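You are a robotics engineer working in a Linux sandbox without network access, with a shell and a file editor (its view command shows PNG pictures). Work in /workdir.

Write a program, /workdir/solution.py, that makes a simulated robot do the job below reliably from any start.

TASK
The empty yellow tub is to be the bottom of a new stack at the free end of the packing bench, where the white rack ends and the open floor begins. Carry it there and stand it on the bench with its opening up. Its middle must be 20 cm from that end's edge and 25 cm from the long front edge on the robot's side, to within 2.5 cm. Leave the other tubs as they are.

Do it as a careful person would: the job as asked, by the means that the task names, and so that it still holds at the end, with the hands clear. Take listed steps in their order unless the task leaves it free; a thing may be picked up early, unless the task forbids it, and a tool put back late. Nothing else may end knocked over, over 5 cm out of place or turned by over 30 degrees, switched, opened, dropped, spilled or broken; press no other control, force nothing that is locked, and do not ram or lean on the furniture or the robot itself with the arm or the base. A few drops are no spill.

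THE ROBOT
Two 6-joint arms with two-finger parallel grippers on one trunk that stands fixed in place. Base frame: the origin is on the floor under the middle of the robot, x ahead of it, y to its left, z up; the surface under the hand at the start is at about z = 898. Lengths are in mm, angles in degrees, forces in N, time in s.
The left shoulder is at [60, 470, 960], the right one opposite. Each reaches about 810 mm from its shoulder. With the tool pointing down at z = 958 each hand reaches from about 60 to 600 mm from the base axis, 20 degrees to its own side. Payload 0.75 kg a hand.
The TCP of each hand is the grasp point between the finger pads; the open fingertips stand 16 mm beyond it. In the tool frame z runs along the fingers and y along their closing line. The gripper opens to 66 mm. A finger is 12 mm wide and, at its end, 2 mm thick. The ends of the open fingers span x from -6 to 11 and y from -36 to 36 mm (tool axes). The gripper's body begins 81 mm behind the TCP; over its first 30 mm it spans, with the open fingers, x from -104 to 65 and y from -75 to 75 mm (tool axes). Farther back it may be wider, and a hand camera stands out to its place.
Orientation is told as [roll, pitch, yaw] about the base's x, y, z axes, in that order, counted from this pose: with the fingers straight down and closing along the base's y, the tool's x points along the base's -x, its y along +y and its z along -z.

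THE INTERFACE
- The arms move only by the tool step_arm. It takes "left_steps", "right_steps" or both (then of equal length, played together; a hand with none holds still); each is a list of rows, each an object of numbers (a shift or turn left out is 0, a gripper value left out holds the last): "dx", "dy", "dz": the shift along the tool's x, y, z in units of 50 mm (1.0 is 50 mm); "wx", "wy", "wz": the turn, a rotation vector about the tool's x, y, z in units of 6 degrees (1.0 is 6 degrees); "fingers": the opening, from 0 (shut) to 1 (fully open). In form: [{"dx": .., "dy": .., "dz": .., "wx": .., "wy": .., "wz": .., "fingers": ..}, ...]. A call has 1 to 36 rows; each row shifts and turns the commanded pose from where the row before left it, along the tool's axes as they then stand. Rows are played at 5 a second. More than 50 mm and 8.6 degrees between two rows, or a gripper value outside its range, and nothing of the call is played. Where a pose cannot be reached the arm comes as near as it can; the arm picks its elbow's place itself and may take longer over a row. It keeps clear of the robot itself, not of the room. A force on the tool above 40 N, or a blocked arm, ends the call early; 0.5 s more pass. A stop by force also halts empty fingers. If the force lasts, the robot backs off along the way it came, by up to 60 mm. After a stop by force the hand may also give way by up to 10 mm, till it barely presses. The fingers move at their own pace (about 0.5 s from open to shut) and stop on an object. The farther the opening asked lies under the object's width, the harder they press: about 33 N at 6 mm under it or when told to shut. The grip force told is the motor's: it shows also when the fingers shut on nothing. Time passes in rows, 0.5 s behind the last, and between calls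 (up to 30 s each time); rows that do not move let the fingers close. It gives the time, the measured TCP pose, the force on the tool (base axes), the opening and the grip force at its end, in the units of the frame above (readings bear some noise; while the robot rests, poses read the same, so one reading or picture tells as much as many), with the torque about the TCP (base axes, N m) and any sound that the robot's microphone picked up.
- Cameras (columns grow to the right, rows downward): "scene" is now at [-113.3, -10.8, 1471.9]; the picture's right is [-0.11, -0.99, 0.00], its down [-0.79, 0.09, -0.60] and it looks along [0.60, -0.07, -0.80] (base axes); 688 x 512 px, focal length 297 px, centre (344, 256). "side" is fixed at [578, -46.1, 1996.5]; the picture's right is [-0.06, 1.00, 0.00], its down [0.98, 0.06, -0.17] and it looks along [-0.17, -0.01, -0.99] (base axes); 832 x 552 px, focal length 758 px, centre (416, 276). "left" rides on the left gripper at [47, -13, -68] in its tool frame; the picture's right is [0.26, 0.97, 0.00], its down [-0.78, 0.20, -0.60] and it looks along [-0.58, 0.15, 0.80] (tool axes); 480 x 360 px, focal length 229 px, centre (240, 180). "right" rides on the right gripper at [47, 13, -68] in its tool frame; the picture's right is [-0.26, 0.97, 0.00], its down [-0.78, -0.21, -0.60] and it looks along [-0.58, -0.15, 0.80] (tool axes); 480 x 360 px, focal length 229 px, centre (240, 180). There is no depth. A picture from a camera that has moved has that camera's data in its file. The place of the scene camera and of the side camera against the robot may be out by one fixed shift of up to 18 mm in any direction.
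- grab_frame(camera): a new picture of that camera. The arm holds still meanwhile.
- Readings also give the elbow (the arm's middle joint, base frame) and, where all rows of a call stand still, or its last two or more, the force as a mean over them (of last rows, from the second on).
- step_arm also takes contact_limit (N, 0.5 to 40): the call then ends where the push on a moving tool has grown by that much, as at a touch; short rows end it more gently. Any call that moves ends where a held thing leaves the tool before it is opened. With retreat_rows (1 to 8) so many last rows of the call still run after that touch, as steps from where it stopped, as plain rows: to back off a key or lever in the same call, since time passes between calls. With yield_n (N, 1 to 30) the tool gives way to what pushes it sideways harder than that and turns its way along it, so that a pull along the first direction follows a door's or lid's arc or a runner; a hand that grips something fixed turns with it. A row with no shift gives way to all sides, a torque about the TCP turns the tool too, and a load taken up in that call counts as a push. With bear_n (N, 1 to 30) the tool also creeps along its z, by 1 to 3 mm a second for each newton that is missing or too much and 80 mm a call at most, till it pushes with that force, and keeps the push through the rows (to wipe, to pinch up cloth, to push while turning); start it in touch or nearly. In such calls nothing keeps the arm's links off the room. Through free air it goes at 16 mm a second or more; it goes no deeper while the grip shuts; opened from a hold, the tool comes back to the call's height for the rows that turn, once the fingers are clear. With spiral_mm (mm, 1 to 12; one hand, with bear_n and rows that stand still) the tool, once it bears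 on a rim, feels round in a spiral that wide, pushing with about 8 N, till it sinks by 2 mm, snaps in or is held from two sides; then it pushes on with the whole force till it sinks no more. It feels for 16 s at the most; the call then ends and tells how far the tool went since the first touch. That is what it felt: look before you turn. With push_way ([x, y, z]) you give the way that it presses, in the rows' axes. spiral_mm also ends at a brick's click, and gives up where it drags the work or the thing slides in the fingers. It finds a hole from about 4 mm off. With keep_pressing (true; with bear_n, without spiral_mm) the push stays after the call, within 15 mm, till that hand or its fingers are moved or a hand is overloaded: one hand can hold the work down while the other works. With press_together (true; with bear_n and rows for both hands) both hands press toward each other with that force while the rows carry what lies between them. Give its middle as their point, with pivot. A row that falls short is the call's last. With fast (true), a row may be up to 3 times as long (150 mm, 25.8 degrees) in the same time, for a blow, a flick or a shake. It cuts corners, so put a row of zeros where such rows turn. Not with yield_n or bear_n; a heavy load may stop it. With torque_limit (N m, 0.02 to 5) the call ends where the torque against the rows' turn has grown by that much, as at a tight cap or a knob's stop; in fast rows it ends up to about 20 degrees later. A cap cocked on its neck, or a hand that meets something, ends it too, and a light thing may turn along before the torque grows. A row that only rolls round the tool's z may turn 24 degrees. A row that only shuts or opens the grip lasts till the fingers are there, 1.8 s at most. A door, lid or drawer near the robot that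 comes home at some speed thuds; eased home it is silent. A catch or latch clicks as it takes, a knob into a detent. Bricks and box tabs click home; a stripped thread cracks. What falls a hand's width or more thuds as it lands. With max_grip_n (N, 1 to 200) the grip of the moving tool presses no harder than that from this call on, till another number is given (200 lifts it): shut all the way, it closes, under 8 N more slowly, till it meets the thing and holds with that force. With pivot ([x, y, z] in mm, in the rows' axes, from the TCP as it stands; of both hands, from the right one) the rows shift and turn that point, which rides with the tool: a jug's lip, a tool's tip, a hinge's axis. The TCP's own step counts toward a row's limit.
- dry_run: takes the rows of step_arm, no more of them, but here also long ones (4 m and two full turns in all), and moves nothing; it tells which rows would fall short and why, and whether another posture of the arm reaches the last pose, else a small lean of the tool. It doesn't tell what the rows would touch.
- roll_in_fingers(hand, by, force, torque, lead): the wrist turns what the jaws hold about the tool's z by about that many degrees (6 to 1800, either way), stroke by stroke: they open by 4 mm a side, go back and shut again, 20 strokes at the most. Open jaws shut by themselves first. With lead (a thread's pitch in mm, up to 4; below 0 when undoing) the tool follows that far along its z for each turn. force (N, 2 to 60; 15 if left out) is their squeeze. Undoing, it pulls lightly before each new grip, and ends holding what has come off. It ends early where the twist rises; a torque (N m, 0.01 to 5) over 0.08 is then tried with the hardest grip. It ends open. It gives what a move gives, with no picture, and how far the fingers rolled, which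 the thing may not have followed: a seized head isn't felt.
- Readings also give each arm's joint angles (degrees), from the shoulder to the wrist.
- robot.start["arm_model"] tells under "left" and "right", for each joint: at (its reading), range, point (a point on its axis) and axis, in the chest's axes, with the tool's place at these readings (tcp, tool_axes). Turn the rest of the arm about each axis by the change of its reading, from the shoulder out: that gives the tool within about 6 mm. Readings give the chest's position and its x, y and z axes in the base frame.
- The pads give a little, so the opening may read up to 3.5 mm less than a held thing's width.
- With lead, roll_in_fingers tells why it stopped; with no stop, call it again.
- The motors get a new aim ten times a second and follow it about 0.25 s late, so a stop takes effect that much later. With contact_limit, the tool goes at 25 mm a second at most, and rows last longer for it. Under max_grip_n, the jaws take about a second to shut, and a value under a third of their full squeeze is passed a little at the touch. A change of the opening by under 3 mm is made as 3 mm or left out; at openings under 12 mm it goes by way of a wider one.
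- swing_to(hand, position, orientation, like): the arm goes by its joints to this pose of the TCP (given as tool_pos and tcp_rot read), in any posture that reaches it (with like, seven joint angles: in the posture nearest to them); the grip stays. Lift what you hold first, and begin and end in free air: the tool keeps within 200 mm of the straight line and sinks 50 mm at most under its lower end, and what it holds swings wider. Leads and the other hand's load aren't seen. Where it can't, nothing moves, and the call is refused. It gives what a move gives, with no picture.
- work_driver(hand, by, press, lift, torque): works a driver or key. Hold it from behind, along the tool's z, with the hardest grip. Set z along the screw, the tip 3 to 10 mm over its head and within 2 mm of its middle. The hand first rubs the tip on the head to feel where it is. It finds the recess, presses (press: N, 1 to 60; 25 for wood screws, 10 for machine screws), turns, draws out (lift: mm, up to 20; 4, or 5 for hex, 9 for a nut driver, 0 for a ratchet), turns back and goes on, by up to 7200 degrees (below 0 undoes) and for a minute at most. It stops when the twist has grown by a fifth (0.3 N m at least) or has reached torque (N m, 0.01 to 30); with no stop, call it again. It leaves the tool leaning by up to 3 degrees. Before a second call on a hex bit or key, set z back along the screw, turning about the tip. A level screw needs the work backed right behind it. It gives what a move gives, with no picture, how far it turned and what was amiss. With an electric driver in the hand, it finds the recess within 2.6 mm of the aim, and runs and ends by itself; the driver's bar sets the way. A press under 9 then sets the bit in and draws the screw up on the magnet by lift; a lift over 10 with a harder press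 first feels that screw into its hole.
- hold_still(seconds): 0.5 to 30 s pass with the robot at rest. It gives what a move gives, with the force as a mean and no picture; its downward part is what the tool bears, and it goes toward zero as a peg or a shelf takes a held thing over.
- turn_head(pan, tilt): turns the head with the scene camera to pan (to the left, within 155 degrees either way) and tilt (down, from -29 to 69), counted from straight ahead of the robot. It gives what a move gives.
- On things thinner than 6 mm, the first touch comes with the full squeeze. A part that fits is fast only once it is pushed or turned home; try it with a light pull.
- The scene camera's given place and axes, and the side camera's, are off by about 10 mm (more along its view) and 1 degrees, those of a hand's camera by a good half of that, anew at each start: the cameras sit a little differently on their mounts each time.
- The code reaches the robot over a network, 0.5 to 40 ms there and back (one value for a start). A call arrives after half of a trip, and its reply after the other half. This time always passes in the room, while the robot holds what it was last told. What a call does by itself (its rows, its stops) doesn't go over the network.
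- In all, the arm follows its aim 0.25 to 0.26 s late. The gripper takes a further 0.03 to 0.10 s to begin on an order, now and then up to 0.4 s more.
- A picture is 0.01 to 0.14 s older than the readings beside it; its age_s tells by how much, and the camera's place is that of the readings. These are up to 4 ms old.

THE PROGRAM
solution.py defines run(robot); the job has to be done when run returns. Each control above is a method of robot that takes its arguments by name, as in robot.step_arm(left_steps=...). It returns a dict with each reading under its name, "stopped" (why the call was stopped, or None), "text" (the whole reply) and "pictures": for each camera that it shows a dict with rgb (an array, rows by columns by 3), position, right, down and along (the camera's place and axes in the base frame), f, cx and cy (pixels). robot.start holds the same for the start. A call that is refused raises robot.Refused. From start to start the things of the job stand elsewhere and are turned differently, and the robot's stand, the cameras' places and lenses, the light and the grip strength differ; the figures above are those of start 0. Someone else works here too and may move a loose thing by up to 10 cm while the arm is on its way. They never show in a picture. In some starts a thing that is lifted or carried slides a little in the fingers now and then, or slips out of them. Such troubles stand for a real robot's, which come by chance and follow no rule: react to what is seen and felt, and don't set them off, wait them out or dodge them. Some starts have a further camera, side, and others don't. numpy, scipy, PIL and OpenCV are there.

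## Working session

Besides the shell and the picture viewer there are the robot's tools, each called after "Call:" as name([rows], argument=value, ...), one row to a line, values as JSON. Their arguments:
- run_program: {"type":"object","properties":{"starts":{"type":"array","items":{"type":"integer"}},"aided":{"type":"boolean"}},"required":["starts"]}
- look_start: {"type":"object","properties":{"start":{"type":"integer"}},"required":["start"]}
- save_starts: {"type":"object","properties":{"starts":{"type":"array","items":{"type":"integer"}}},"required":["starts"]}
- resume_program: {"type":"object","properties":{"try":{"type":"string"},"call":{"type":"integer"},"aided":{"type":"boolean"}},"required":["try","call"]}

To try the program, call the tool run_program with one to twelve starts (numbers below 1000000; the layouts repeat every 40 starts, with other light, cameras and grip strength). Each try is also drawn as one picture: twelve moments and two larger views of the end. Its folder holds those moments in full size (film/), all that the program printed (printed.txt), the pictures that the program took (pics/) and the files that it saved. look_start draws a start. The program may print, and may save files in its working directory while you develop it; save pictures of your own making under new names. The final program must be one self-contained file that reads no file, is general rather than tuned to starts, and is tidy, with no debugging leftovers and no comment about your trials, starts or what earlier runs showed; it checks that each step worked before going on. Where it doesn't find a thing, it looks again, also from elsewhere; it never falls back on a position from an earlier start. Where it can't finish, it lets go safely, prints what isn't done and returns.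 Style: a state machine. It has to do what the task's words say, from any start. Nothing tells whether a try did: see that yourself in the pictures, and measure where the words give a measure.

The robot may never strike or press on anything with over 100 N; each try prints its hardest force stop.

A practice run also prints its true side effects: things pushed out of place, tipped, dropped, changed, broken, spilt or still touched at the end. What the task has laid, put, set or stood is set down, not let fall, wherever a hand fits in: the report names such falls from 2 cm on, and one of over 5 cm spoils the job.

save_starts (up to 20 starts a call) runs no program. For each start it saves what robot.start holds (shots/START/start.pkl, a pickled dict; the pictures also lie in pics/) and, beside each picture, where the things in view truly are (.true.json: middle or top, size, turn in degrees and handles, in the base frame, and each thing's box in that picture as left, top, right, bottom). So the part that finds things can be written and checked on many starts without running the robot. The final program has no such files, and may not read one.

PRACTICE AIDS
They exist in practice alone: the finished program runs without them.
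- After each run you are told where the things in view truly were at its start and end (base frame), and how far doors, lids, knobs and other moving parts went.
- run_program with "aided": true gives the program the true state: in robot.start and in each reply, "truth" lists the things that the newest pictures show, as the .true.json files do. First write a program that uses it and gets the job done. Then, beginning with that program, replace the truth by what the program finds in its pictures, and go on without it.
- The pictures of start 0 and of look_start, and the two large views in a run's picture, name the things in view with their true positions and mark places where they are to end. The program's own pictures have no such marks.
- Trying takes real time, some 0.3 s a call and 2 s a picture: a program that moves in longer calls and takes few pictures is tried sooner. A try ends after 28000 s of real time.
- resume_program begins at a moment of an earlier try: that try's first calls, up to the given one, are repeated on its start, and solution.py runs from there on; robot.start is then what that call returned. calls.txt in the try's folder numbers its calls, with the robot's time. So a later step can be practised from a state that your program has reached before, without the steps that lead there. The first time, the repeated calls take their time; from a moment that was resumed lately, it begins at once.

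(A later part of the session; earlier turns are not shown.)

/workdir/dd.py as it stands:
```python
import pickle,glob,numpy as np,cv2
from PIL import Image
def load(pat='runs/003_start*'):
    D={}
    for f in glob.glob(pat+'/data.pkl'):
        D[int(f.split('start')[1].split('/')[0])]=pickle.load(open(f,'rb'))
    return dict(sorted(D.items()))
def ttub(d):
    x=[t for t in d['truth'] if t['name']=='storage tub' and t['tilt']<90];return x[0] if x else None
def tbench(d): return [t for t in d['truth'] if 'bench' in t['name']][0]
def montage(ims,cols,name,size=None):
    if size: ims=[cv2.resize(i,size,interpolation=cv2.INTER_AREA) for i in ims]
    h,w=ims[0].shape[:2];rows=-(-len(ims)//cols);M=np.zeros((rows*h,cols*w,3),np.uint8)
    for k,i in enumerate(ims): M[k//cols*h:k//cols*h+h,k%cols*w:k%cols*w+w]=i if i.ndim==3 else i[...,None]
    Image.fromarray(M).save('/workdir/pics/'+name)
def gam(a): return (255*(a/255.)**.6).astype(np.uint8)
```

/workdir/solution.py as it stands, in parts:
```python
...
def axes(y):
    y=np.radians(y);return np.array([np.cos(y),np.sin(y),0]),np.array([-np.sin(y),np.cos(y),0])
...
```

View /workdir/pics/a.png

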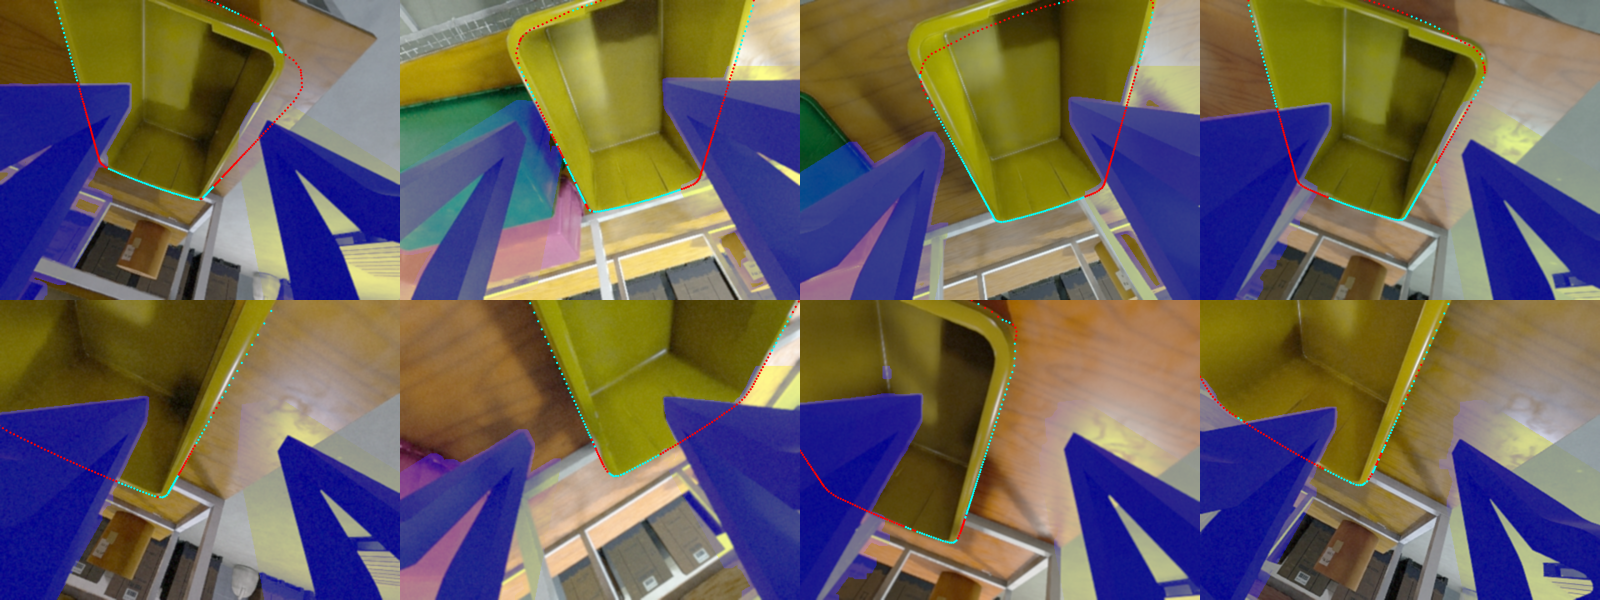

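```bash
cd /workdir; cat > main.py <<'E'
"""Carries the yellow tub to the free end of the packing bench and stands it there, opening up.

The fixed cameras measure the tub against the bench's corner. A hand lines up on the tub with its own
camera, pinches the long wall on its side and carries the tub low over the bench. Where no hand reaches
both places, the tub is stood down halfway for the other hand. After each carry it is measured anew.
Lengths are in mm and angles in degrees.
"""
import copy

import cv2
import numpy as np
from scipy.optimize import least_squares
from scipy.spatial.transform import Rotation

# The task.
FROM_FRONT, FROM_END, ALLOWED_MISS = 250.0, 200.0, 25.0
WANTED_MISS = 8.0
MAX_ATTEMPTS = 14

# Rough expectations, from which the measuring starts.
TUB_SIZE = np.array([322.0, 216.0, 135.0])
BENCH_HEIGHT, BOARD_THICKNESS = 900.0, 12.0
MOUNT_SPREAD = np.array([10.0, 10.0, 12.0, 0.7, 0.7, 0.7])

# The robot.
SIDES = {"left": 1.0, "right": -1.0}
SHOULDER, PARKED = np.array([60.0, 470.0, 960.0]), np.array([250.0, 560.0, 1150.0])
TOOL_DOWN = np.diag([-1.0, 1.0, -1.0])
WRIST_TO_TCP, EASY_STRETCH, FAR_STRETCH = 200.0, 550.0, 570.0
FULL_OPENING, NARROW_OPENING = 66.0, 46.0
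HEAD_POSES = [(-8, 42), (-20, 46), (4, 38), (-14, 34)]
# Where the open fingers may show in the right hand's picture, as tangents from its middle.
FINGER_ZONES = [[(-0.24, -0.22), (-0.42, -0.24), (-1.3, 0.3), (-1.3, 1.0), (-0.4, 1.0), (-0.22, 0.05)],
                [(0.27, -0.42), (1.3, -0.42), (1.3, 1.0), (0.9, 1.0), (0.27, -0.1)]]

# The grip: the fingers roll along the sloping wall so that the tub hangs level, and pitch to gain reach.
GRIP_ROLL, GRIP_PITCHES = 13.0, (10.0, 15.0, 20.0, 25.0)
RIM_INSET, HOVER, CARRY_HEIGHT = 8.0, 50.0, 40.0
WALL_OPENING = (1.0, 14.0)

# A tub is a vector: the middle of its foot, its turn, its size, and how far the camera that saw it is
# askew. A bench is the first four of these, for the free front corner of its top.
X, Y, Z, YAW, LENGTH, WIDTH, HEIGHT = range(7)
SIZE, ASKEW = slice(4, 7), slice(7, 10)
UP = np.array([0.0, 0.0, 1.0])


# ---------------------------------------------------------------- geometry

def turn(vector):
    return Rotation.from_rotvec(np.radians(vector)).as_matrix()


def turn_between(first, second):
    """The rotation vector from one orientation to another, in the axes of the first."""
    return np.degrees(Rotation.from_matrix(first.T @ second).as_rotvec())


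def to_base(thing, points):
    """Points given in a tub's or the bench's own axes (ahead, left, up), in the base frame."""
    return np.asarray(points, float) @ turn(thing[YAW] * UP).T + thing[:3]


def make_tub(place=(0, 0, 0), yaw=0, size=(0, 0, 0), askew=(0, 0, 0)):
    return np.array([*place, yaw, *size, *askew], float)


def level_grid(span_x, span_y, step):
    xs, ys = (np.arange(-span, span + 1, step) for span in (span_x, span_y))
    return np.array([(x, y, 0) for x in xs for y in ys], float)


def ring(half_length, half_width, radius, bow, height):
    """A level section of the tub, as fractions of its size: a rounded rectangle with bowed ends."""
    arc = np.radians([10, 35, 60, 90])
    quarter = [(half_length, 0.15 * half_width), (half_length - 0.3 * bow, 0.48 * half_width)]
    quarter += zip(half_length - bow - radius * (1 - np.cos(arc)), half_width - radius * (1 - np.sin(arc)))
    return np.array([(sx * x, sy * y, height) for sx in (1, -1) for sy in (1, -1) for x, y in quarter]) / TUB_SIZE


# The tub as two convex parts: its rolled rim and its tapered body.
TUB_PARTS = [np.vstack([ring(160, 107, 21, 7.3, 135), ring(161, 108, 22, 7.3, 132), ring(161, 108, 22, 7.3, 120)]),
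             np.vstack([ring(146, 99, 12, 1, 120), ring(130, 87.7, 10, 0.5, 3), ring(127, 84.7, 7, 0.5, 0)])]


# ---------------------------------------------------------------- seeing

def sample(image, pixels):
    grid = np.clip(pixels, -9, 9999).astype(np.float32).reshape(len(pixels), -1, 2)
    return cv2.remap(image, grid, None, cv2.INTER_LINEAR).reshape(pixels.shape[:-1] + image.shape[2:])


class View:
    """One picture with its camera; for a hand's camera also the tool point about which it may be askew."""

    def __init__(self, camera, reply):
        picture, on_hand = reply["pictures"][camera], camera in SIDES
        self.camera = camera
        self.position = np.array(picture["position"], float)
        self.pivot = np.array(reply[f"{camera}_tool_pos"], float) if on_hand else self.position
        self.axes = np.column_stack([picture["right"], picture["down"], picture["along"]])
        self.f = picture["f"]
        self.centre = np.array([picture["cx"], picture["cy"]]) - 0.5
        self.rgb = cv2.GaussianBlur(np.asarray(picture["rgb"], np.float32), (0, 0), 0.7)
        red, green, blue = cv2.split(self.rgb)
        yellow = np.maximum((np.minimum(green, 2.2 * red - green) - 0.8 * blue) / (red + 4), 0.1)
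        disc = cv2.getStructuringElement(cv2.MORPH_ELLIPSE, (11, 11) if on_hand else (5, 5))
        glint = np.clip(cv2.morphologyEx(blue, cv2.MORPH_TOPHAT, disc) / 5 - 0.6, 0, 1)
        self.yellow = yellow + glint * cv2.morphologyEx(yellow, cv2.MORPH_BLACKHAT, disc)
        self.wood = 2 * (red - blue) / (red + blue + 20)
        self.clear = np.ones(red.shape, np.float32)
        if on_hand:
            zone, scale = np.zeros(red.shape, np.uint8), np.array([-SIDES[camera], 1]) * self.f
            cv2.fillPoly(zone, [np.int32(corners * scale + self.centre) for corners in FINGER_ZONES], 1)
            grey = cv2.blur(0.6 * red - blue, (5, 5)) < 6
            self.clear -= cv2.dilate(zone & grey, np.ones((9, 9), np.uint8))

    def remounted(self, error):
        """The same view with the camera shifted and turned in its own axes."""
        view = copy.copy(self)
        view.position = self.position + self.axes @ error[:3]
        view.axes = self.axes @ turn(error[3:])
        return view

    def project(self, points):
        local = (points - self.position) @ self.axes
        return self.centre + self.f * local[..., :2] / np.maximum(local[..., 2:], 5.0)

    def place(self, tub, points):
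        """Points given as fractions of the tub's size, where this camera takes them to be."""
        return (to_base(tub, points * tub[SIZE]) - self.pivot) @ turn(tub[ASKEW]) + self.pivot

    def shows(self, pixels):
        return sample(self.clear, pixels) > 0.99

    def contrast(self, image, pixels, normals, reach):
        """For each outline: the share of its visible points where the image is higher inside than outside."""
        inside, outside = pixels - reach * normals, pixels + reach * normals
        seen = self.shows(inside) & self.shows(outside)
        step = np.tanh((sample(image, inside) - sample(image, outside)) / 0.09)
        return (step * seen).sum(-1) / (seen.sum(-1) + 0.1 * len(normals))

    def find_edges(self, image, pixels, normals, reach):
        """Where the image falls (a colour image: changes) along each normal; and a weight for each find."""
        offsets = np.arange(-reach - 1.5, reach + 1.6, 0.5)
        line = pixels[:, None] + offsets[:, None] * normals[:, None]
        profile, clear, offsets = sample(image, line), self.shows(line), offsets[3:-3]
        fall = profile[:, :-4] - profile[:, 4:]
        if fall.ndim == 3:
            fall = np.linalg.norm(fall, axis=2) / 150
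        before, middle, after = fall[:, :-2], fall[:, 1:-1], fall[:, 2:]
        peak = (middle >= before) & (middle > after) & (middle > 0.025) & clear[:, :-6] & clear[:, 6:]
        strength = peak * np.tanh(middle / 0.12)
        best = np.arange(len(pixels)), np.argmax(strength * np.exp(-0.7 * (offsets / reach) ** 2), axis=1)
        bend = np.minimum((before - 2 * middle + after)[best], -1e-6)
        shift = offsets[best[1]] + np.clip(0.25 * (before - after)[best] / bend, -0.25, 0.25)
        return pixels + shift[:, None] * normals, strength[best] * self.shows(pixels)

    def outline(self, tub, count):
        """Points of the tub, evenly spaced along its outline in the picture, and the outward normals there."""
        points, normals, hulls = [], [], []
        for part in TUB_PARTS:
            rays = self.place(tub, part) - self.position
            distances = np.linalg.norm(rays, axis=1)
            rays /= distances[:, None]
            shadow = np.float32(rays[:, :2] / np.maximum(-rays[:, 2:], 0.01))
            first = cv2.convexHull(shadow, returnPoints=False).ravel()
            second = np.roll(first, -1)
            planes = np.cross(rays[first], rays[second])
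            planes *= -np.sign(planes @ rays.mean(0))[:, None]
            ends = np.append(0, np.cumsum(np.linalg.norm(rays[second] - rays[first], axis=1)))
            share, edge = np.modf(np.interp((np.arange(count) + 0.5) / count, ends / ends[-1], range(len(ends))))
            edge = edge.astype(int)
            first, second = first[edge], second[edge]
            share = share * distances[first] / (share * distances[first] + (1 - share) * distances[second])
            points.append(part[first] + share[:, None] * (part[second] - part[first]))
            normals.append((planes[edge] @ self.axes)[:, :2])
            hulls.append(planes)
        outer = np.concatenate([((self.place(tub, own) - self.position) @ other.T).max(1) > 0
                                for own, other in zip(points, hulls[::-1])])
        points, normals = np.vstack(points)[outer], np.vstack(normals)[outer]
        return points, normals / np.linalg.norm(normals, axis=1, keepdims=True)


class Sighting:
    """The tub fitted to its outline in one picture; quality is the share of the outline that was found."""

    def __init__(self, view, start, prior, spread, first_reach):
        self.view, self.tub = view, start.copy()
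        for reach in np.geomspace(max(first_reach, 2.5), 2.5, 7):
            self.points, self.normals = view.outline(self.tub, 220)
            self.pixels, self.weights = view.find_edges(view.yellow, self._expected(), self.normals, reach)
            self._improve(prior, spread, 0.35 * reach)
        self.weights = self.weights * np.exp(-(self.gaps(view, self.tub) / 2.0) ** 2)
        self.quality = np.minimum(2 * self.weights, 1).sum() / (view.shows(self._expected()).sum() + 5)
        surprise = np.sum(((self.tub - prior) / spread) ** 2)
        self.merit = self.quality + view.contrast(view.yellow, self._expected(), self.normals, 2.5) - 0.004 * surprise

    def _expected(self):
        return self.view.project(self.view.place(self.tub, self.points))

    def _improve(self, prior, spread, scale):
        gaps = self.gaps(self.view, self.tub)
        slopes = np.column_stack([self.gaps(self.view, self.tub + d) - gaps for d in np.diag(spread / 100)]) * 100
        offset, step = (self.tub - prior) / spread, np.zeros(len(prior))
        for _ in range(4):
            trust = 0.3 * self.weights / (1 + ((gaps + slopes @ step) / scale) ** 2) ** 2
            weighted = slopes.T * trust / max(1.0, scale) ** 2
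            step = -np.linalg.solve(weighted @ slopes + np.eye(len(prior)), weighted @ gaps + offset)
        self.tub += step * spread

    def gaps(self, view, tub):
        return ((view.project(view.place(tub, self.points)) - self.pixels) * self.normals).sum(1)


def find_tub(view, prior, spread, span, variants=(0,)):
    """The best sighting within a level span around the prior plus each of the variants."""
    reach = 9.0 * view.f / np.linalg.norm(prior[:3] - view.position)
    image = cv2.GaussianBlur(view.yellow, (0, 0), 0.3 * reach)
    shifts = level_grid(span, span, 8)
    tubs, scores = [], []
    for variant in variants:
        guess = prior + variant
        points, normals = view.outline(guess, 80)
        scores.append(view.contrast(image, view.project(view.place(guess, points) + shifts[:, None]), normals, reach))
        tubs.append(guess + np.pad(shifts, ((0, 0), (0, len(guess) - 3))))
    tubs, scores = np.vstack(tubs), np.concatenate(scores)
    sightings = []
    for _ in range(8):
        start = tubs[np.argmax(scores)]
        scores[np.linalg.norm((tubs - start)[:, :4] * [1, 1, 1, 2.5], axis=1) < min(20, span / 2)] = -1
        sightings.append(Sighting(view, start, prior, spread, 2 * reach))
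    for factor in (6, 4, 3):
        best = max(sightings, key=lambda sighting: sighting.merit)
        sightings.append(Sighting(view, best.tub, prior, spread, factor * reach))
    return max(sightings, key=lambda sighting: sighting.merit)


class BenchEdge:
    """One straight edge of the bench top in one picture."""

    def __init__(self, view, first, last, outward):
        self.view, self.points, self.outward = view, np.linspace(first, last, 90), np.array(outward)
        self.pixels = self.normals = self.weights = None

    def _expected(self, bench):
        pixels = self.view.project(to_base(bench, self.points))
        normal = (pixels[-1] - pixels[0])[::-1] * [1, -1]
        beyond = self.view.project(to_base(bench, self.points[0] + self.outward)) - pixels[0]
        return pixels, np.tile(normal * np.sign(normal @ beyond) / np.linalg.norm(normal), (len(pixels), 1))

    def scores(self, bench, shifts):
        pixels = self.view.project(to_base(bench, self.points[::3]) + shifts[:, None])
        normals = self._expected(bench)[1][::3]
        return np.minimum(*(self.view.contrast(self.view.wood, pixels, normals, reach) for reach in (2.0, 4.0)))

    def trace(self, bench):
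        """Finds the edge's pixels near where they are expected; gives the share at which wood ends."""
        view = self.view
        start, self.normals = self._expected(bench)
        along = np.linalg.norm(start - start[0], axis=1) / np.linalg.norm(start[-1] - start[0])
        ends = np.arange(-6, 6.1, 0.5)
        lines = start + np.array([a + (b - a) * along for a in ends for b in ends])[..., None] * self.normals
        line = lines[np.argmax(view.contrast(view.wood, lines, self.normals, 0.5))]
        self.pixels, self.weights = view.find_edges(view.rgb, line, self.normals, 2.0)
        return view.contrast(2 * view.wood, line, self.normals, 2.0)

    def gaps(self, view, bench):
        return ((view.project(to_base(bench, self.points)) - self.pixels) * self.normals).sum(1)


def find_bench(view, guess, span_x, span_y, span_yaw, least_share):
    """The bench near the guess, with its front edge and its end edge; no edges if either doesn't show."""
    ahead, left, _ = (view.position - guess[:3]) @ turn(guess[YAW] * UP)
    front_z, end_z = -BOARD_THICKNESS * (ahead < 0), -BOARD_THICKNESS * (left > 0)
    edges = [BenchEdge(view, (0, -10, front_z), (0, -700, front_z), (-1, 0, 0)),
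             BenchEdge(view, (10, 0, end_z), (470, 0, end_z), (0, 1, 0))]
    shifts = level_grid(span_x, span_y, 5)
    yaws = np.arange(-span_yaw, span_yaw + 1)
    scores = np.array([sum(edge.scores(guess + [0, 0, 0, yaw], shifts) for edge in edges) for yaw in yaws])
    yaw, shift = np.unravel_index(np.argmax(scores), scores.shape)
    bench = guess + [*shifts[shift], yaws[yaw]]
    return bench, edges if all(edge.trace(bench) >= least_share for edge in edges) else []


class Survey:
    """The bench, the tub's size and each of its places, adjusted together with the fixed cameras' mounts."""

    def __init__(self, bench, edges):
        self.bench, self.edges, self.size = bench, edges, TUB_SIZE
        self.mounts = {edge.view.camera: np.zeros(6) for edge in edges}
        self.places, self.sightings = [], []

    def tub(self, index=-1):
        x, y, yaw = self.places[index]
        return make_tub((x, y, self.bench[Z]), yaw, self.size)

    def tub_at(self, from_front, from_end):
        return make_tub(to_base(self.bench, (from_front, -from_end, 0)), self.bench[YAW], self.size)

    def distances(self):
        """How far the tub's middle now is from the front edge and from the end."""
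        ahead, left, _ = (self.tub()[:3] - self.bench[:3]) @ turn(self.bench[YAW] * UP)
        return ahead, -left

    def add_place(self, sightings):
        self.sightings += [(len(self.places), sighting) for sighting in sightings]
        self.places.append(sightings[0].tub[[X, Y, YAW]])
        values = np.concatenate([self.bench, self.size, *self.mounts.values(), *self.places])
        self._take(least_squares(self._misfits, values, method="lm", ftol=1e-5).x)

    def _take(self, values):
        self.bench, self.size, mounts, places = np.split(values.copy(), [4, 7, 7 + 6 * len(self.mounts)])
        self.mounts = dict(zip(self.mounts, mounts.reshape(-1, 6)))
        self.places = list(places.reshape(-1, 3))

    def _misfits(self, values):
        self._take(values)
        misfits = [[(self.bench[Z] - BENCH_HEIGHT) / 8], (self.size / TUB_SIZE - 1) / 0.03]
        misfits += [mount / MOUNT_SPREAD for mount in self.mounts.values()]
        outlines = [(edge, self.bench, 0.5) for edge in self.edges]
        outlines += [(sighting, self.tub(index), 0.25) for index, sighting in self.sightings]
        for seen, thing, trust in outlines:
            view = seen.view.remounted(self.mounts[seen.view.camera])
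            misfits.append(trust * np.sqrt(seen.weights) * seen.gaps(view, thing))
        return np.concatenate(misfits)


# ---------------------------------------------------------------- planning

class Grip:
    """A hand's pinch on the middle of the long wall on its own side."""

    def __init__(self, hand, pitch=GRIP_PITCHES[-1]):
        self.hand, self.side, self.pitch = hand, SIDES[hand], pitch
        self.tool = turn([-self.side * GRIP_ROLL, 0, 0]) @ turn([0, -pitch, 0]) @ TOOL_DOWN
        self.depth = 38.0 - 0.25 * pitch

    def point(self, tub, depth):
        """The tool point with the fingers that far past the rim."""
        rim = np.array([0, self.side * (tub[WIDTH] / 2 - RIM_INSET), tub[HEIGHT]])
        return to_base(tub, rim + depth * self.tool[:, 2])

    def viewpoint(self, tub):
        """The tool point from which the hand's camera has the whole tub before it."""
        return to_base(tub, (-125 - 3 * self.pitch, self.side * 50, tub[HEIGHT] + 105))

    def orientation(self, tub):
        return turn(-tub[ASKEW]) @ turn(tub[YAW] * UP) @ self.tool

    def stretch(self, *tubs):
        """The longest way from shoulder to wrist that handling the tub at these places takes."""
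        shoulder = SHOULDER * [1, self.side, 1]
        return max(np.linalg.norm(point - WRIST_TO_TCP * self.orientation(tub)[:, 2] - shoulder) for tub in tubs
                   for point in (self.point(tub, -HOVER), self.point(tub, self.depth) + CARRY_HEIGHT * UP))


def plan_carry(survey):
    """The grip and the destination of the next carry: the goal, or a place that both hands reach."""
    tub, goal = survey.tub(), survey.tub_at(FROM_FRONT, FROM_END)
    first, second = sorted(map(Grip, SIDES), key=lambda grip: grip.stretch(tub))

    def relay_stretch(stop):
        return max(first.stretch(tub, stop), second.stretch(stop, goal), EASY_STRETCH)

    stops = [survey.tub_at(from_front, from_end) for from_front in (250, 225, 200, 175)
             for from_end in np.linspace(FROM_END, survey.distances()[1], 40)]
    stop = min(stops, key=relay_stretch)
    alone = min((first, second), key=lambda grip: grip.stretch(tub, goal))
    direct = alone.stretch(tub, goal) <= max(FAR_STRETCH, relay_stretch(stop) + 12)
    hand, destination = (alone.hand, goal) if direct else (first.hand, stop)
    grips = (Grip(hand, pitch) for pitch in GRIP_PITCHES)
    return next((grip for grip in grips if grip.stretch(tub, destination) <= EASY_STRETCH), Grip(hand)), destination


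# ---------------------------------------------------------------- moving

class Arm:
    """One arm, steered by its readings because its soft joints rest off their command."""

    def __init__(self, robot, hand):
        self.robot, self.hand = robot, hand
        self._read(robot.start)
        self.aim = self.orientation

    def _read(self, reply):
        self.position = np.array(reply[f"{self.hand}_tool_pos"], float)
        angles = reply[f"{self.hand}_tcp_rot"]
        self.orientation = Rotation.from_euler("xyz", angles, degrees=True).as_matrix() @ TOOL_DOWN
        self.opening = reply[f"{self.hand}_opening"]
        self.stopped = reply["stopped"]

    def _play(self, rows):
        self._read(self.robot.step_arm(**{f"{self.hand}_steps": rows}))
        if self.stopped or np.linalg.norm(turn_between(self.aim, self.orientation)) > 7:
            self.aim = self.orientation

    def step(self, shift, orientation=None, pace=30.0):
        """One straight move by a shift in the base frame, at so many mm a row."""
        start = self.aim
        self.aim = start if orientation is None else orientation
        whole_turn = turn_between(start, self.aim)
        count = int(np.clip(np.ceil(max(np.linalg.norm(shift) / pace, np.linalg.norm(whole_turn) / 5)), 1, 35))
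        rows = []
        for index in range(count):
            local = shift @ start @ turn(whole_turn * index / count)
            values = np.append(local / 50, whole_turn / 6) / count
            rows.append(dict(zip(("dx", "dy", "dz", "wx", "wy", "wz"), values.tolist())))
        self._play(rows + [{"dx": 0.0}])

    def distance(self, target):
        return np.linalg.norm(target - self.position)

    def go(self, target, orientation=None, within=15.0, pace=30.0, tries=3):
        """Moves to the target and makes up for what is missing; gives the distance that is left."""
        for _ in range(tries):
            self.step(target - self.position, orientation, pace)
            if self.distance(target) <= within:
                break
        return self.distance(target)

    def set_fingers(self, opening):
        self._play([{"fingers": opening / FULL_OPENING}, {"dx": 0.0}])

    def open(self, opening):
        for _ in range(3):
            if abs(self.opening - opening) > 5:
                self.set_fingers(opening)
        return abs(self.opening - opening) <= 5

    def holds_wall(self):
        return WALL_OPENING[0] <= self.opening <= WALL_OPENING[1]


# ---------------------------------------------------------------- the state machine

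class Job:
    """Each state does one step, checks it and gives the next state, or None at the end."""

    def __init__(self, robot):
        self.robot = robot
        self.arms = {hand: Arm(robot, hand) for hand in SIDES}
        self.survey = self.arm = self.grip = self.destination = None
        self.seen = self.pick = self.put = self.put_orientation = None
        self.head_turns = self.failed_looks = self.attempts = self.near_misses = self.refusals = 0
        self.holding = False
        self.problem = None

    def view(self, camera):
        return View(camera, self.robot.grab_frame(camera=camera))

    def turn_head(self):
        pan, tilt = HEAD_POSES[self.head_turns % len(HEAD_POSES)]
        self.head_turns += 1
        self.robot.turn_head(pan=pan, tilt=tilt)
        self.robot.hold_still(seconds=0.5)

    def fail(self, problem):
        self.problem = problem
        return self.give_up

    def look_again(self, state, problem):
        self.failed_looks += 1
        if self.failed_looks > len(HEAD_POSES):
            return self.fail(problem)
        self.turn_head()
        return state

    def after_refusal(self, refusal):
        self.refusals += 1
        if self.refusals > 3:
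            return self.fail(f"the robot refused a call ({refusal})")
        return self.set_down if self.holding else self.clear_view

    # The states.

    def begin(self):
        self.turn_head()
        return self.clear_view

    def clear_view(self):
        for hand, arm in self.arms.items():
            parked = PARKED * [1, SIDES[hand], 1]
            if arm.distance(parked) < 40:
                continue
            rim_height = BENCH_HEIGHT + TUB_SIZE[2] if self.seen is None else self.seen[Z] + self.seen[HEIGHT]
            if arm.position[Z] < rim_height + 55:
                arm.go(np.append(arm.position[:2], rim_height + 70))
            if arm.go(parked, TOOL_DOWN, within=30, pace=40) > 80 or not arm.open(FULL_OPENING):
                return self.fail(f"the {hand} arm doesn't get out of the way")
        return self.measure_tub if self.survey else self.measure_bench

    def measure_bench(self):
        bench, edges = find_bench(self.view("scene"), np.array([320, 300, BENCH_HEIGHT, 0]), 150, 320, 15, 0.45)
        if not edges:
            return self.look_again(self.measure_bench, "the bench's free end was not found")
        if "side" in self.robot.start["pictures"]:
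            edges += find_bench(self.view("side"), bench, 55, 55, 3, 0.7)[1]
        self.survey, self.failed_looks = Survey(bench, edges), 0
        return self.measure_tub

    def measure_tub(self):
        variants = [make_tub((x, y, 0), yaw) for x in (-90, 90) for y in range(-360, 361, 180)
                    for yaw in range(-48, 49, 8)]
        spread = make_tub((300, 600, 12), 30, (8, 5.5, 3.5), (0.7, 0.7, 0.1))
        sightings = [find_tub(self.view("scene"), self.survey.tub_at(250, 500), spread, 96, variants)]
        if sightings[0].quality < 0.65:
            return self.look_again(self.measure_tub, "the yellow tub was not found standing on the bench")
        if "side" in self.survey.mounts:
            sightings.append(find_tub(self.view("side"), sightings[0].tub, spread, 56))
        self.survey.add_place([sighting for sighting in sightings if sighting.quality >= 0.65])
        self.failed_looks = 0
        return self.decide

    def decide(self):
        from_front, from_end = self.survey.distances()
        print(f"The tub stands {from_front:.0f} mm from the front edge and {from_end:.0f} mm from the end.")
        miss = np.hypot(from_front - FROM_FRONT, from_end - FROM_END)
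        out_of_attempts = self.attempts >= MAX_ATTEMPTS
        if miss <= ALLOWED_MISS:
            if miss <= WANTED_MISS + 2 * self.near_misses or out_of_attempts:
                return self.finish
            self.near_misses += 1
        if out_of_attempts:
            return self.fail(f"the tub is still {miss:.0f} mm from its place")
        self.attempts += 1
        self.grip, self.destination = plan_carry(self.survey)
        self.arm = self.arms[self.grip.hand]
        return self.approach

    def approach(self):
        tub = self.survey.tub()
        if self.arm.go(self.grip.viewpoint(tub), self.grip.orientation(tub), within=25, pace=35) > 50:
            return self.clear_view
        variants = [make_tub((0, 0, z), askew=(0, 0, yaw)) for z in (-20, 0, 20) for yaw in (-5, 0, 5)]
        spread = make_tub((40, 40, 15), 0.7, (3, 2, 2), (3, 3, 3))
        sighting = find_tub(self.view(self.grip.hand), tub, spread, 120, variants)
        if sighting.quality < 0.55 or np.linalg.norm((sighting.tub - tub)[:3]) > 65:
            return self.clear_view
        self.seen = sighting.tub
        return self.line_up

    def line_up(self):
        """Hovers over the rim till the hand's camera shows it straight ahead of the fingers."""
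        prior, spread = self.seen, make_tub((4, 6, 4), 0.3, (1, 1, 1), (1, 1, 1))
        for looks in range(4):
            self.arm.go(self.grip.point(self.seen, -HOVER), self.grip.orientation(prior), within=5, pace=25, tries=2)
            sighting = find_tub(self.view(self.grip.hand), prior, spread, 16)
            if sighting.quality < 0.5 or np.linalg.norm((sighting.tub - prior)[:3]) > 22:
                break
            change, self.seen = np.linalg.norm((sighting.tub - self.seen)[:3]), sighting.tub
            if looks > 0 and change < 5 and self.arm.distance(self.grip.point(self.seen, -HOVER)) < 10:
                return self.straddle
        return self.clear_view

    def straddle(self):
        if not self.arm.open(NARROW_OPENING):
            return self.clear_view
        target = self.grip.point(self.seen, self.grip.depth)
        self.arm.step(target - self.arm.position, pace=10)
        if not self.arm.stopped and 4 < self.arm.distance(target) < 22:
            self.arm.step(target - self.arm.position, pace=6)
        return self.pinch if not self.arm.stopped and self.arm.distance(target) < 9 else self.withdraw

    def pinch(self):
        self.arm.set_fingers(0)
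        if not self.arm.holds_wall():
            return self.release
        self.holding = True
        self.pick = self.arm.position
        move = self.destination - self.survey.tub()
        self.put = self.seen[:3] + move[:3] + turn(move[YAW] * UP) @ (self.pick - self.seen[:3])
        self.put_orientation = turn(move[YAW] * UP) @ self.arm.aim
        return self.lift

    def lift(self):
        for _ in range(3):
            self.arm.step(self.pick + CARRY_HEIGHT * UP - self.arm.position, pace=8)
            if not self.arm.holds_wall():
                return self.release
            if self.arm.position[Z] > self.pick[Z] + CARRY_HEIGHT - 6:
                return self.carry
        return self.set_down

    def carry(self):
        """Goes in short stages, each of which also makes up for the height that the arm has lost."""
        target = self.put + CARRY_HEIGHT * UP
        for stage in [25.0] + [70.0] * (int(self.arm.distance(target) / 70) + 3):
            shift = target - self.arm.position
            share = min(1.0, stage / max(np.linalg.norm(shift[:2]), 1.0))
            orientation = self.arm.aim @ turn(share * turn_between(self.arm.aim, self.put_orientation))
            self.arm.step(shift * [share, share, 1], orientation, pace=14)
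            if not self.arm.holds_wall():
                return self.release
            if np.linalg.norm((target - self.arm.position)[:2]) < 5:
                break
        return self.set_down

    def set_down(self):
        """Lowers the tub till the bench keeps the hand from following."""
        if np.linalg.norm((self.put - self.arm.position)[:2]) > 25:
            self.put = np.append(self.arm.position[:2], self.pick[Z])
        self.arm.step(self.put + 8 * UP - self.arm.position, pace=7)
        for _ in range(10):
            before = self.arm.position
            if not self.arm.holds_wall() or before[Z] < self.put[Z] - 12:
                break
            self.arm.step(np.append(np.clip((self.put - before)[:2], -3, 3), -6), pace=4)
            if before[Z] - self.arm.position[Z] < 2.5 and self.arm.position[Z] < self.put[Z] + 25:
                break
        return self.release

    def release(self):
        self.holding = False
        return self.withdraw if self.arm.open(NARROW_OPENING) else self.fail("the fingers don't open")

    def withdraw(self):
        fingers = self.arm.aim[:, 2]
        rise = self.seen[Z] + self.seen[HEIGHT] + 70 - self.arm.position[Z]
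        if self.arm.go(self.arm.position + fingers * rise / fingers[Z], pace=15) > 35:
            return self.fail("the hand doesn't come clear of the tub")
        return self.clear_view

    def finish(self):
        print("Done: the yellow tub stands at the free end of the bench, opening up.")

    def give_up(self):
        try:
            if self.holding:
                self.arm.step((self.pick[Z] - 10 - self.arm.position[Z]) * UP, pace=6)
                self.arm.open(NARROW_OPENING)
                self.arm.step(-110 * self.arm.aim[:, 2], pace=15)
        except self.robot.Refused:
            print("The hand could not be taken off the tub.")
        print(f"Not done: the yellow tub is not known to stand at its place, because {self.problem}.")


def run(robot):
    job = Job(robot)
    state = job.begin
    while state:
        try:
            state = state()
        except robot.Refused as refusal:
            state = job.after_refusal(refusal)
E
cat > tail.py <<'E'


import pickle as _pk, time as _tm
NOSIDE=__NOSIDE__
def _f(a,n=0): return '['+' '.join(f'{x:.{n}f}' for x in a)+']'
class _P:
    def __init__(s,r):
        s.r=r;s.start=dict(r.start);s.Refused=r.Refused;s.log=open('log.txt','w');s.data=[];s.tag='';s.last=r.start
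        if NOSIDE: s.start['pictures']={k:v for k,v in r.start['pictures'].items() if k!='side'}
    def T(s):
        t=[t for t in s.last.get('truth',[]) if t['name']=='storage tub' and t['tilt']<150]
        return _f([*t[0]['centre'],t[0]['yaw'],t[0]['tilt']]) if t else ''
    def __getattr__(s,n):
        def f(**k):
            o=s.last=getattr(s.r,n)(**k)
            if n=='grab_frame':
                s.data.append(dict(tag=s.tag,cam=k['camera'],reply=o,truth=o.get('truth')))
            if n=='step_arm':
                h='left' if 'left_steps' in k else 'right'
                ex=[l for l in o['text'].split('\n') if not l.startswith(('left','right','t:','chest','head'))]
                print(' ',h[0],o['t'],_f(o[h+'_tool_pos']),'F%.0f'%np.linalg.norm(o[h+'_wrist_force']),'op',o[h+'_opening'],s.T(),o['stopped'] or '',ex or '',file=s.log,flush=True)
            return o
        return f
def run(robot):
    global find_tub
    P=_P(robot);job=Job(P);state=job.begin;ft=find_tub
    def find_tub(v,*a):
        S=ft(v,*a);P.data[-1].update(args=a,tub=S.tub,q=S.quality)
        print('  fit',v.camera,_f(S.tub[:7]),_f(S.tub[7:],1),'q%.2f m%.2f'%(S.quality,S.merit),P.T(),file=P.log,flush=True);return S
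    try:
        while state:
            P.tag=state.__name__;print(P.tag,(job.grip.hand,job.grip.pitch,_f(job.destination[:4]),round(job.grip.stretch(job.survey.tub(),job.destination))) if P.tag=='approach' else _f(job.survey.distances(),1) if P.tag=='decide' else '',file=P.log,flush=True)
            import io,contextlib
            with contextlib.redirect_stdout(io.StringIO()): state=state()
        print('END',job.problem,file=P.log,flush=True)
    finally:
        find_tub=ft
        _pk.dump(P.data,open('data.pkl','wb'))
E
cat > mk.sh <<'E'
(cat main.py; sed "s/__NOSIDE__/$1/" tail.py) > solution.py
E
sh mk.sh False; python3 -c "import solution"
```

```text
(no output)
```

Call:
run_program(starts=[6,17], aided=true)

```text
start 6: the program crashed; ended at 14 s after 12 calls; force stops 0; side effects: none; picture: runs/004_start6/film.png
truly, at the start (base frame, mm): storage tub middle [472.0, -410.0, 964.0], turned -7.0 degrees; packing bench top [490.0, -627.0, 894.0], turned -97.0 degrees; storage tub middle [372.0, -751.0, 964.0], turned -104.0 degrees
truly, at the end (base frame, mm): storage tub middle [472.0, -410.0, 964.0], turned -7.0 degrees; packing bench top [490.0, -627.0, 894.0], turned -97.0 degrees; storage tub middle [372.0, -751.0, 964.0], turned -104.0 degrees
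Traceback (most recent call last):
  File "solution.py", line 679, in run
    with contextlib.redirect_stdout(io.StringIO()): state=state()
                                                          ~~~~~^^
  File "solution.py", line 537, in approach
    sighting = find_tub(self.view(self.grip.hand), tub, spread, 120, variants)
                        ~~~~~~~~~^^^^^^^^^^^^^^^^
  File "solution.py", line 450, in view
    return View(camera, self.robot.grab_frame(camera=camera))
  File "solution.py", line 100, in __init__
    self.pivot = np.array(reply[f"{camera}_tool_pos"], float) if on_hand else self.position
                          ~~~~~^^^^^^^^^^^^^^^^^^^^^^
KeyError: 'right_tool_pos'

start 17: the program crashed; ended at 13 s after 11 calls; force stops 0; side effects: none; picture: runs/004_start17/film.png
truly, at the start (base frame, mm): storage tub middle [609.0, -298.0, 973.0], turned -1.0 degrees; packing bench top [594.0, -570.0, 904.0], turned -91.0 degrees; storage tub middle [489.0, -705.0, 973.0], turned -98.0 degrees; storage tub middle [464.0, -1121.0, 973.0], turned 88.0 degrees
truly, at the end (base frame, mm): storage tub middle [609.0, -298.0, 973.0], turned -1.0 degrees; packing bench top [594.0, -570.0, 904.0], turned -91.0 degrees; storage tub middle [489.0, -705.0, 973.0], turned -98.0 degrees
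Traceback (most recent call last):
  File "solution.py", line 679, in run
    with contextlib.redirect_stdout(io.StringIO()): state=state()
                                                          ~~~~~^^
  File "solution.py", line 537, in approach
    sighting = find_tub(self.view(self.grip.hand), tub, spread, 120, variants)
                        ~~~~~~~~~^^^^^^^^^^^^^^^^
  File "solution.py", line 450, in view
    return View(camera, self.robot.grab_frame(camera=camera))
  File "solution.py", line 100, in __init__
    self.pivot = np.array(reply[f"{camera}_tool_pos"], float) if on_hand else self.position
                          ~~~~~^^^^^^^^^^^^^^^^^^^^^^
KeyError: 'right_tool_pos'
```

```bash
cd /workdir; python3 - <<'E'
s=open('main.py').read()
s=s.replace('''    def __init__(self, camera, reply):
        picture, on_hand = reply["pictures"][camera], camera in SIDES
''','''    def __init__(self, camera, picture, tool_point=None):
        on_hand = tool_point is not None
''').replace('''np.array(reply[f"{camera}_tool_pos"], float) if on_hand''','tool_point if on_hand')
s=s.replace('''        return View(camera, self.robot.grab_frame(camera=camera))
''','''        picture = self.robot.grab_frame(camera=camera)["pictures"][camera]
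        return View(camera, picture, self.arms[camera].position if camera in self.arms else None)
''')
open('main.py','w').write(s)
t=open('tail.py').read().replace("update(args=a,","update(pivot=v.pivot if v.camera in SIDES else None,args=a,")
open('tail.py','w').write(t)
E
sh mk.sh False
```

```text
(no output)
```

Call:
run_program(starts=[6,17], aided=true)

```text
start 6: the program ran to its end; ended at 81 s after 61 calls; force stops 0; side effects: none; picture: runs/005_start6/film.png
truly, at the start (base frame, mm): storage tub middle [472.0, -410.0, 964.0], turned -7.0 degrees; packing bench top [490.0, -627.0, 894.0], turned -97.0 degrees; storage tub middle [372.0, -751.0, 964.0], turned -104.0 degrees
truly, at the end (base frame, mm): storage tub middle [564.0, 54.0, 964.0], turned -8.0 degrees; packing bench top [490.0, -627.0, 894.0], turned -97.0 degrees; storage tub middle [372.0, -751.0, 964.0], turned -104.0 degrees

start 17: the program ran to its end; ended at 50 s after 37 calls; force stops 0; side effects: none; picture: runs/005_start17/film.png
truly, at the start (base frame, mm): storage tub middle [609.0, -298.0, 973.0], turned -1.0 degrees; packing bench top [594.0, -570.0, 904.0], turned -91.0 degrees; storage tub middle [489.0, -705.0, 973.0], turned -98.0 degrees; storage tub middle [464.0, -1121.0, 973.0], turned 88.0 degrees
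truly, at the end (base frame, mm): storage tub middle [586.0, -108.0, 973.0], turned -2.0 degrees; packing bench top [594.0, -570.0, 904.0], turned -91.0 degrees; storage tub middle [489.0, -705.0, 973.0], turned -98.0 degrees
```

```bash
cd /workdir; cat runs/005_start6/log.txt | tr -s ' ' | cut -c1-170; grep -v '^ ' runs/005_start17/log.txt | tr '\n' ' '
```

```text
begin 
clear_view 
 l 2.9 [289 31 1107] F8 op 66.1 [472 -410 964 -7 0] 
 l 6.7 [246 559 1139] F12 op 66.1 [472 -410 964 -7 0] 
 r 7.6 [395 -337 1105] F14 op 66.1 [472 -410 964 -7 0] 
 r 9.8 [253 -560 1148] F12 op 66.1 [472 -410 964 -7 0] 
measure_bench 
measure_tub 
 fit scene [515 -392 892 -6 319 214 135] [-0.3 -0.4 0.0] q0.95 m1.82 [472 -410 964 -7 0]
 fit side [481 -412 897 -7 321 216 136] [-0.3 -0.3 0.0] q0.88 m1.74 [472 -410 964 -7 0]
decide [212.7 667.4]
approach ('right', 25.0, '[527 31 901 -7]', 600)
 r 13.7 [283 -427 1145] F12 op 66.1 [472 -410 964 -7 0] 
 fit right [452 -412 899 -7 314 211 137] [-3.0 2.0 1.3] q0.85 m1.63 [472 -410 964 -7 0]
line_up 
 r 15.9 [414 -513 1083] F12 op 66.1 [472 -410 964 -7 0] 
 r 16.9 [418 -517 1080] F12 op 66.1 [472 -410 964 -7 0] 
 fit right [452 -414 901 -7 314 211 137] [-2.9 2.3 2.1] q0.90 m1.61 [472 -410 964 -7 0]
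 r 17.9 [420 -520 1083] F14 op 66.1 [472 -410 964 -7 0] 
 fit right [452 -415 901 -7 314 211 137] [-2.9 2.3 1.9] q0.88 m1.58 [472 -410 964 -7 0]
straddle 
 r 19.1 [420 -519 1082] F14 op 46.0 [472 -410 964 -7 0] 
 r 21.6 [456 -509 1015] F7 op 46.0 [472 -410 964 -7 0] 
 r 22.5 [455 -507 1010] F7 op 46.0 [472 -410 964 -7 0] 
pinch 
 r 23.8 [455 -507 1009] F7 op 4.9 [471 -406 964 -6 0] 
lift 
 r 25.6 [455 -507 1031] F11 op 4.9 [468 -407 985 -5 2] 
 r 26.9 [456 -507 1046] F12 op 4.9 [469 -407 1000 -5 2] 
carry 
 r 28.0 [457 -482 1049] F10 op 4.9 [470 -383 1003 -5 3] 
 r 29.9 [462 -412 1054] F9 op 4.9 [476 -315 1006 -6 2] 
 r 31.8 [466 -344 1056] F15 op 4.9 [482 -248 1008 -6 2] 
 r 33.7 [474 -274 1049] F16 op 4.9 [491 -180 1002 -6 2] 
 r 35.6 [482 -204 1049] F19 op 4.9 [501 -110 1001 -6 2] 
 r 37.5 [487 -133 1049] F21 op 4.9 [506 -39 1001 -6 2] 
 r 39.2 [493 -77 1047] F26 op 4.9 [512 17 999 -6 2] 
set_down 
 r 41.0 [494 -76 1019] F7 op 4.9 [513 18 971 -6 3] 
 r 42.1 [493 -76 1009] F14 op 4.6 [510 20 964 -6 1] 
 r 43.2 [493 -76 1007] F22 op 4.6 [510 20 964 -6 0] 
release 
 r 44.3 [492 -76 1005] F8 op 46.0 [510 20 964 -6 0] 
withdraw 
 r 46.6 [436 -96 1092] F9 op 46.0 [510 20 964 -6 0] 
 r 47.8 [435 -98 1109] F8 op 46.0 [510 20 964 -6 0] 
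clear_view 
 r 51.1 [244 -564 1167] F14 op 46.0 [510 20 964 -6 0] 
 r 52.2 [243 -565 1167] F9 op 65.7 [510 20 964 -6 0] 
measure_tub 
 fit scene [541 36 892 -4 311 212 134] [-0.2 -0.2 -0.0] q0.95 m1.83 [510 20 964 -6 0]
 fit side [517 19 899 -5 318 213 135] [-0.3 -0.2 -0.0] q0.77 m1.59 [510 20 964 -6 0]
decide [200.0 243.6]
approach ('left', 25.0, '[581 65 901 -7]', 598)
 l 56.4 [334 100 1150] F19 op 66.1 [510 20 964 -6 0] 
 fit left [493 31 903 -5 314 210 137] [1.6 0.4 4.1] q0.91 m1.70 [510 20 964 -6 0]
line_up 
 l 58.6 [480 137 1085] F19 op 66.1 [510 20 964 -6 0] 
 fit left [494 28 904 -5 314 210 137] [1.4 0.8 3.5] q0.73 m1.27 [510 20 964 -6 0]
 l 59.7 [483 136 1085] F19 op 66.1 [510 20 964 -6 0] 
 fit left [494 28 904 -5 314 210 137] [1.3 0.8 3.4] q0.73 m1.28 [510 20 964 -6 0]
straddle 
 l 60.9 [484 136 1085] F18 op 46.0 [510 20 964 -6 0] 
 l 63.4 [517 116 1016] F4 op 46.0 [510 20 964 -6 0] 
pinch 
 l 64.5 [518 116 1015] F12 op 6.1 [510 17 964 -6 0] 
lift 
 l 66.2 [517 117 1048] F26 op 6.1 [509 19 995 -6 1] 
 l 67.1 [518 117 1055] F26 op 6.1 [510 19 1002 -6 1] 
carry 
 l 68.2 [538 130 1055] F27 op 5.7 [529 31 1002 -6 1] 
 l 69.7 [575 153 1055] F29 op 5.7 [565 54 1002 -7 1] 
set_down 
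 l 71.5 [578 151 1016] F26 op 6.1 [566 52 964 -8 0] 
 l 72.6 [575 154 1015] F26 op 6.1 [564 54 965 -8 1] 
release 
 l 73.7 [574 154 1011] F8 op 46.0 [564 54 964 -8 0] 
withdraw 
 l 76.0 [533 189 1102] F8 op 46.0 [564 54 964 -8 0] 
clear_view 
 l 79.1 [250 566 1161] F11 op 46.0 [564 54 964 -8 0] 
 l 80.2 [250 566 1161] F12 op 65.7 [564 54 964 -8 0] 
measure_tub 
 fit scene [593 71 894 -6 315 210 134] [-0.1 -0.1 -0.0] q0.97 m1.86 [564 54 964 -8 0]
 fit side [566 56 898 -8 316 213 134] [-0.2 -0.0 -0.0] q0.79 m1.56 [564 54 964 -8 0]
decide [249.1 203.2]
finish 
END None
begin  clear_view  measure_bench  measure_tub  decide [279.7 390.1] approach ('right', 25.0, '[596 -112 899 -2]', 576) line_up  clear_view  measure_tub  decide [294.7 322.4] approach ('right', 25.0, '[597 -114 900 -2]', 577) line_up  straddle  pinch  lift  carry  set_down  release  withdraw  clear_view  measure_tub  decide [254.1 197.2] finish  END None 
```

```bash
cd /workdir; cat > t6.py <<'E'
from dd import *
from main import *
d=pickle.load(open('runs/005_start17/data.pkl','rb'))[0]
v=View('scene',d['reply']['pictures']['scene'])
b,e=find_bench(v,np.array([320,300,900,0.]),150,320,15,.45)
sh=np.array([(0,y,0) for y in range(-20,300,5)],float)
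print(b,[x.trace(b) for x in e]);print((e[1].scores(b,sh)*100).astype(int))
im=v.rgb.astype(np.uint8)
for x in e:
    for p in x.pixels: cv2.circle(im,tuple(np.int32(p+.5).tolist()),0,(0,155,255),-1)
montage([im[100:380],np.clip(v.wood*120+40,0,255).astype(np.uint8)[100:380]],2,'a.png')
E
python3 t6.py
```

```text
[340.  75. 900.  -2.] [np.float64(0.9090909090909091), np.float64(0.7400011775469539)]
[35 52 56 57 62 62 50 35 25 36 46 45 39 33 31 36 40 40 38 34 26 19 15 15
 16 21 25 29 31 29 27 26 27 28 29 27 21 20 24 25 27 29 32 35 36 31 21 12
 14 32 48 59 60 33  4  0 -1  0  0  0  0  0  0  0]
```

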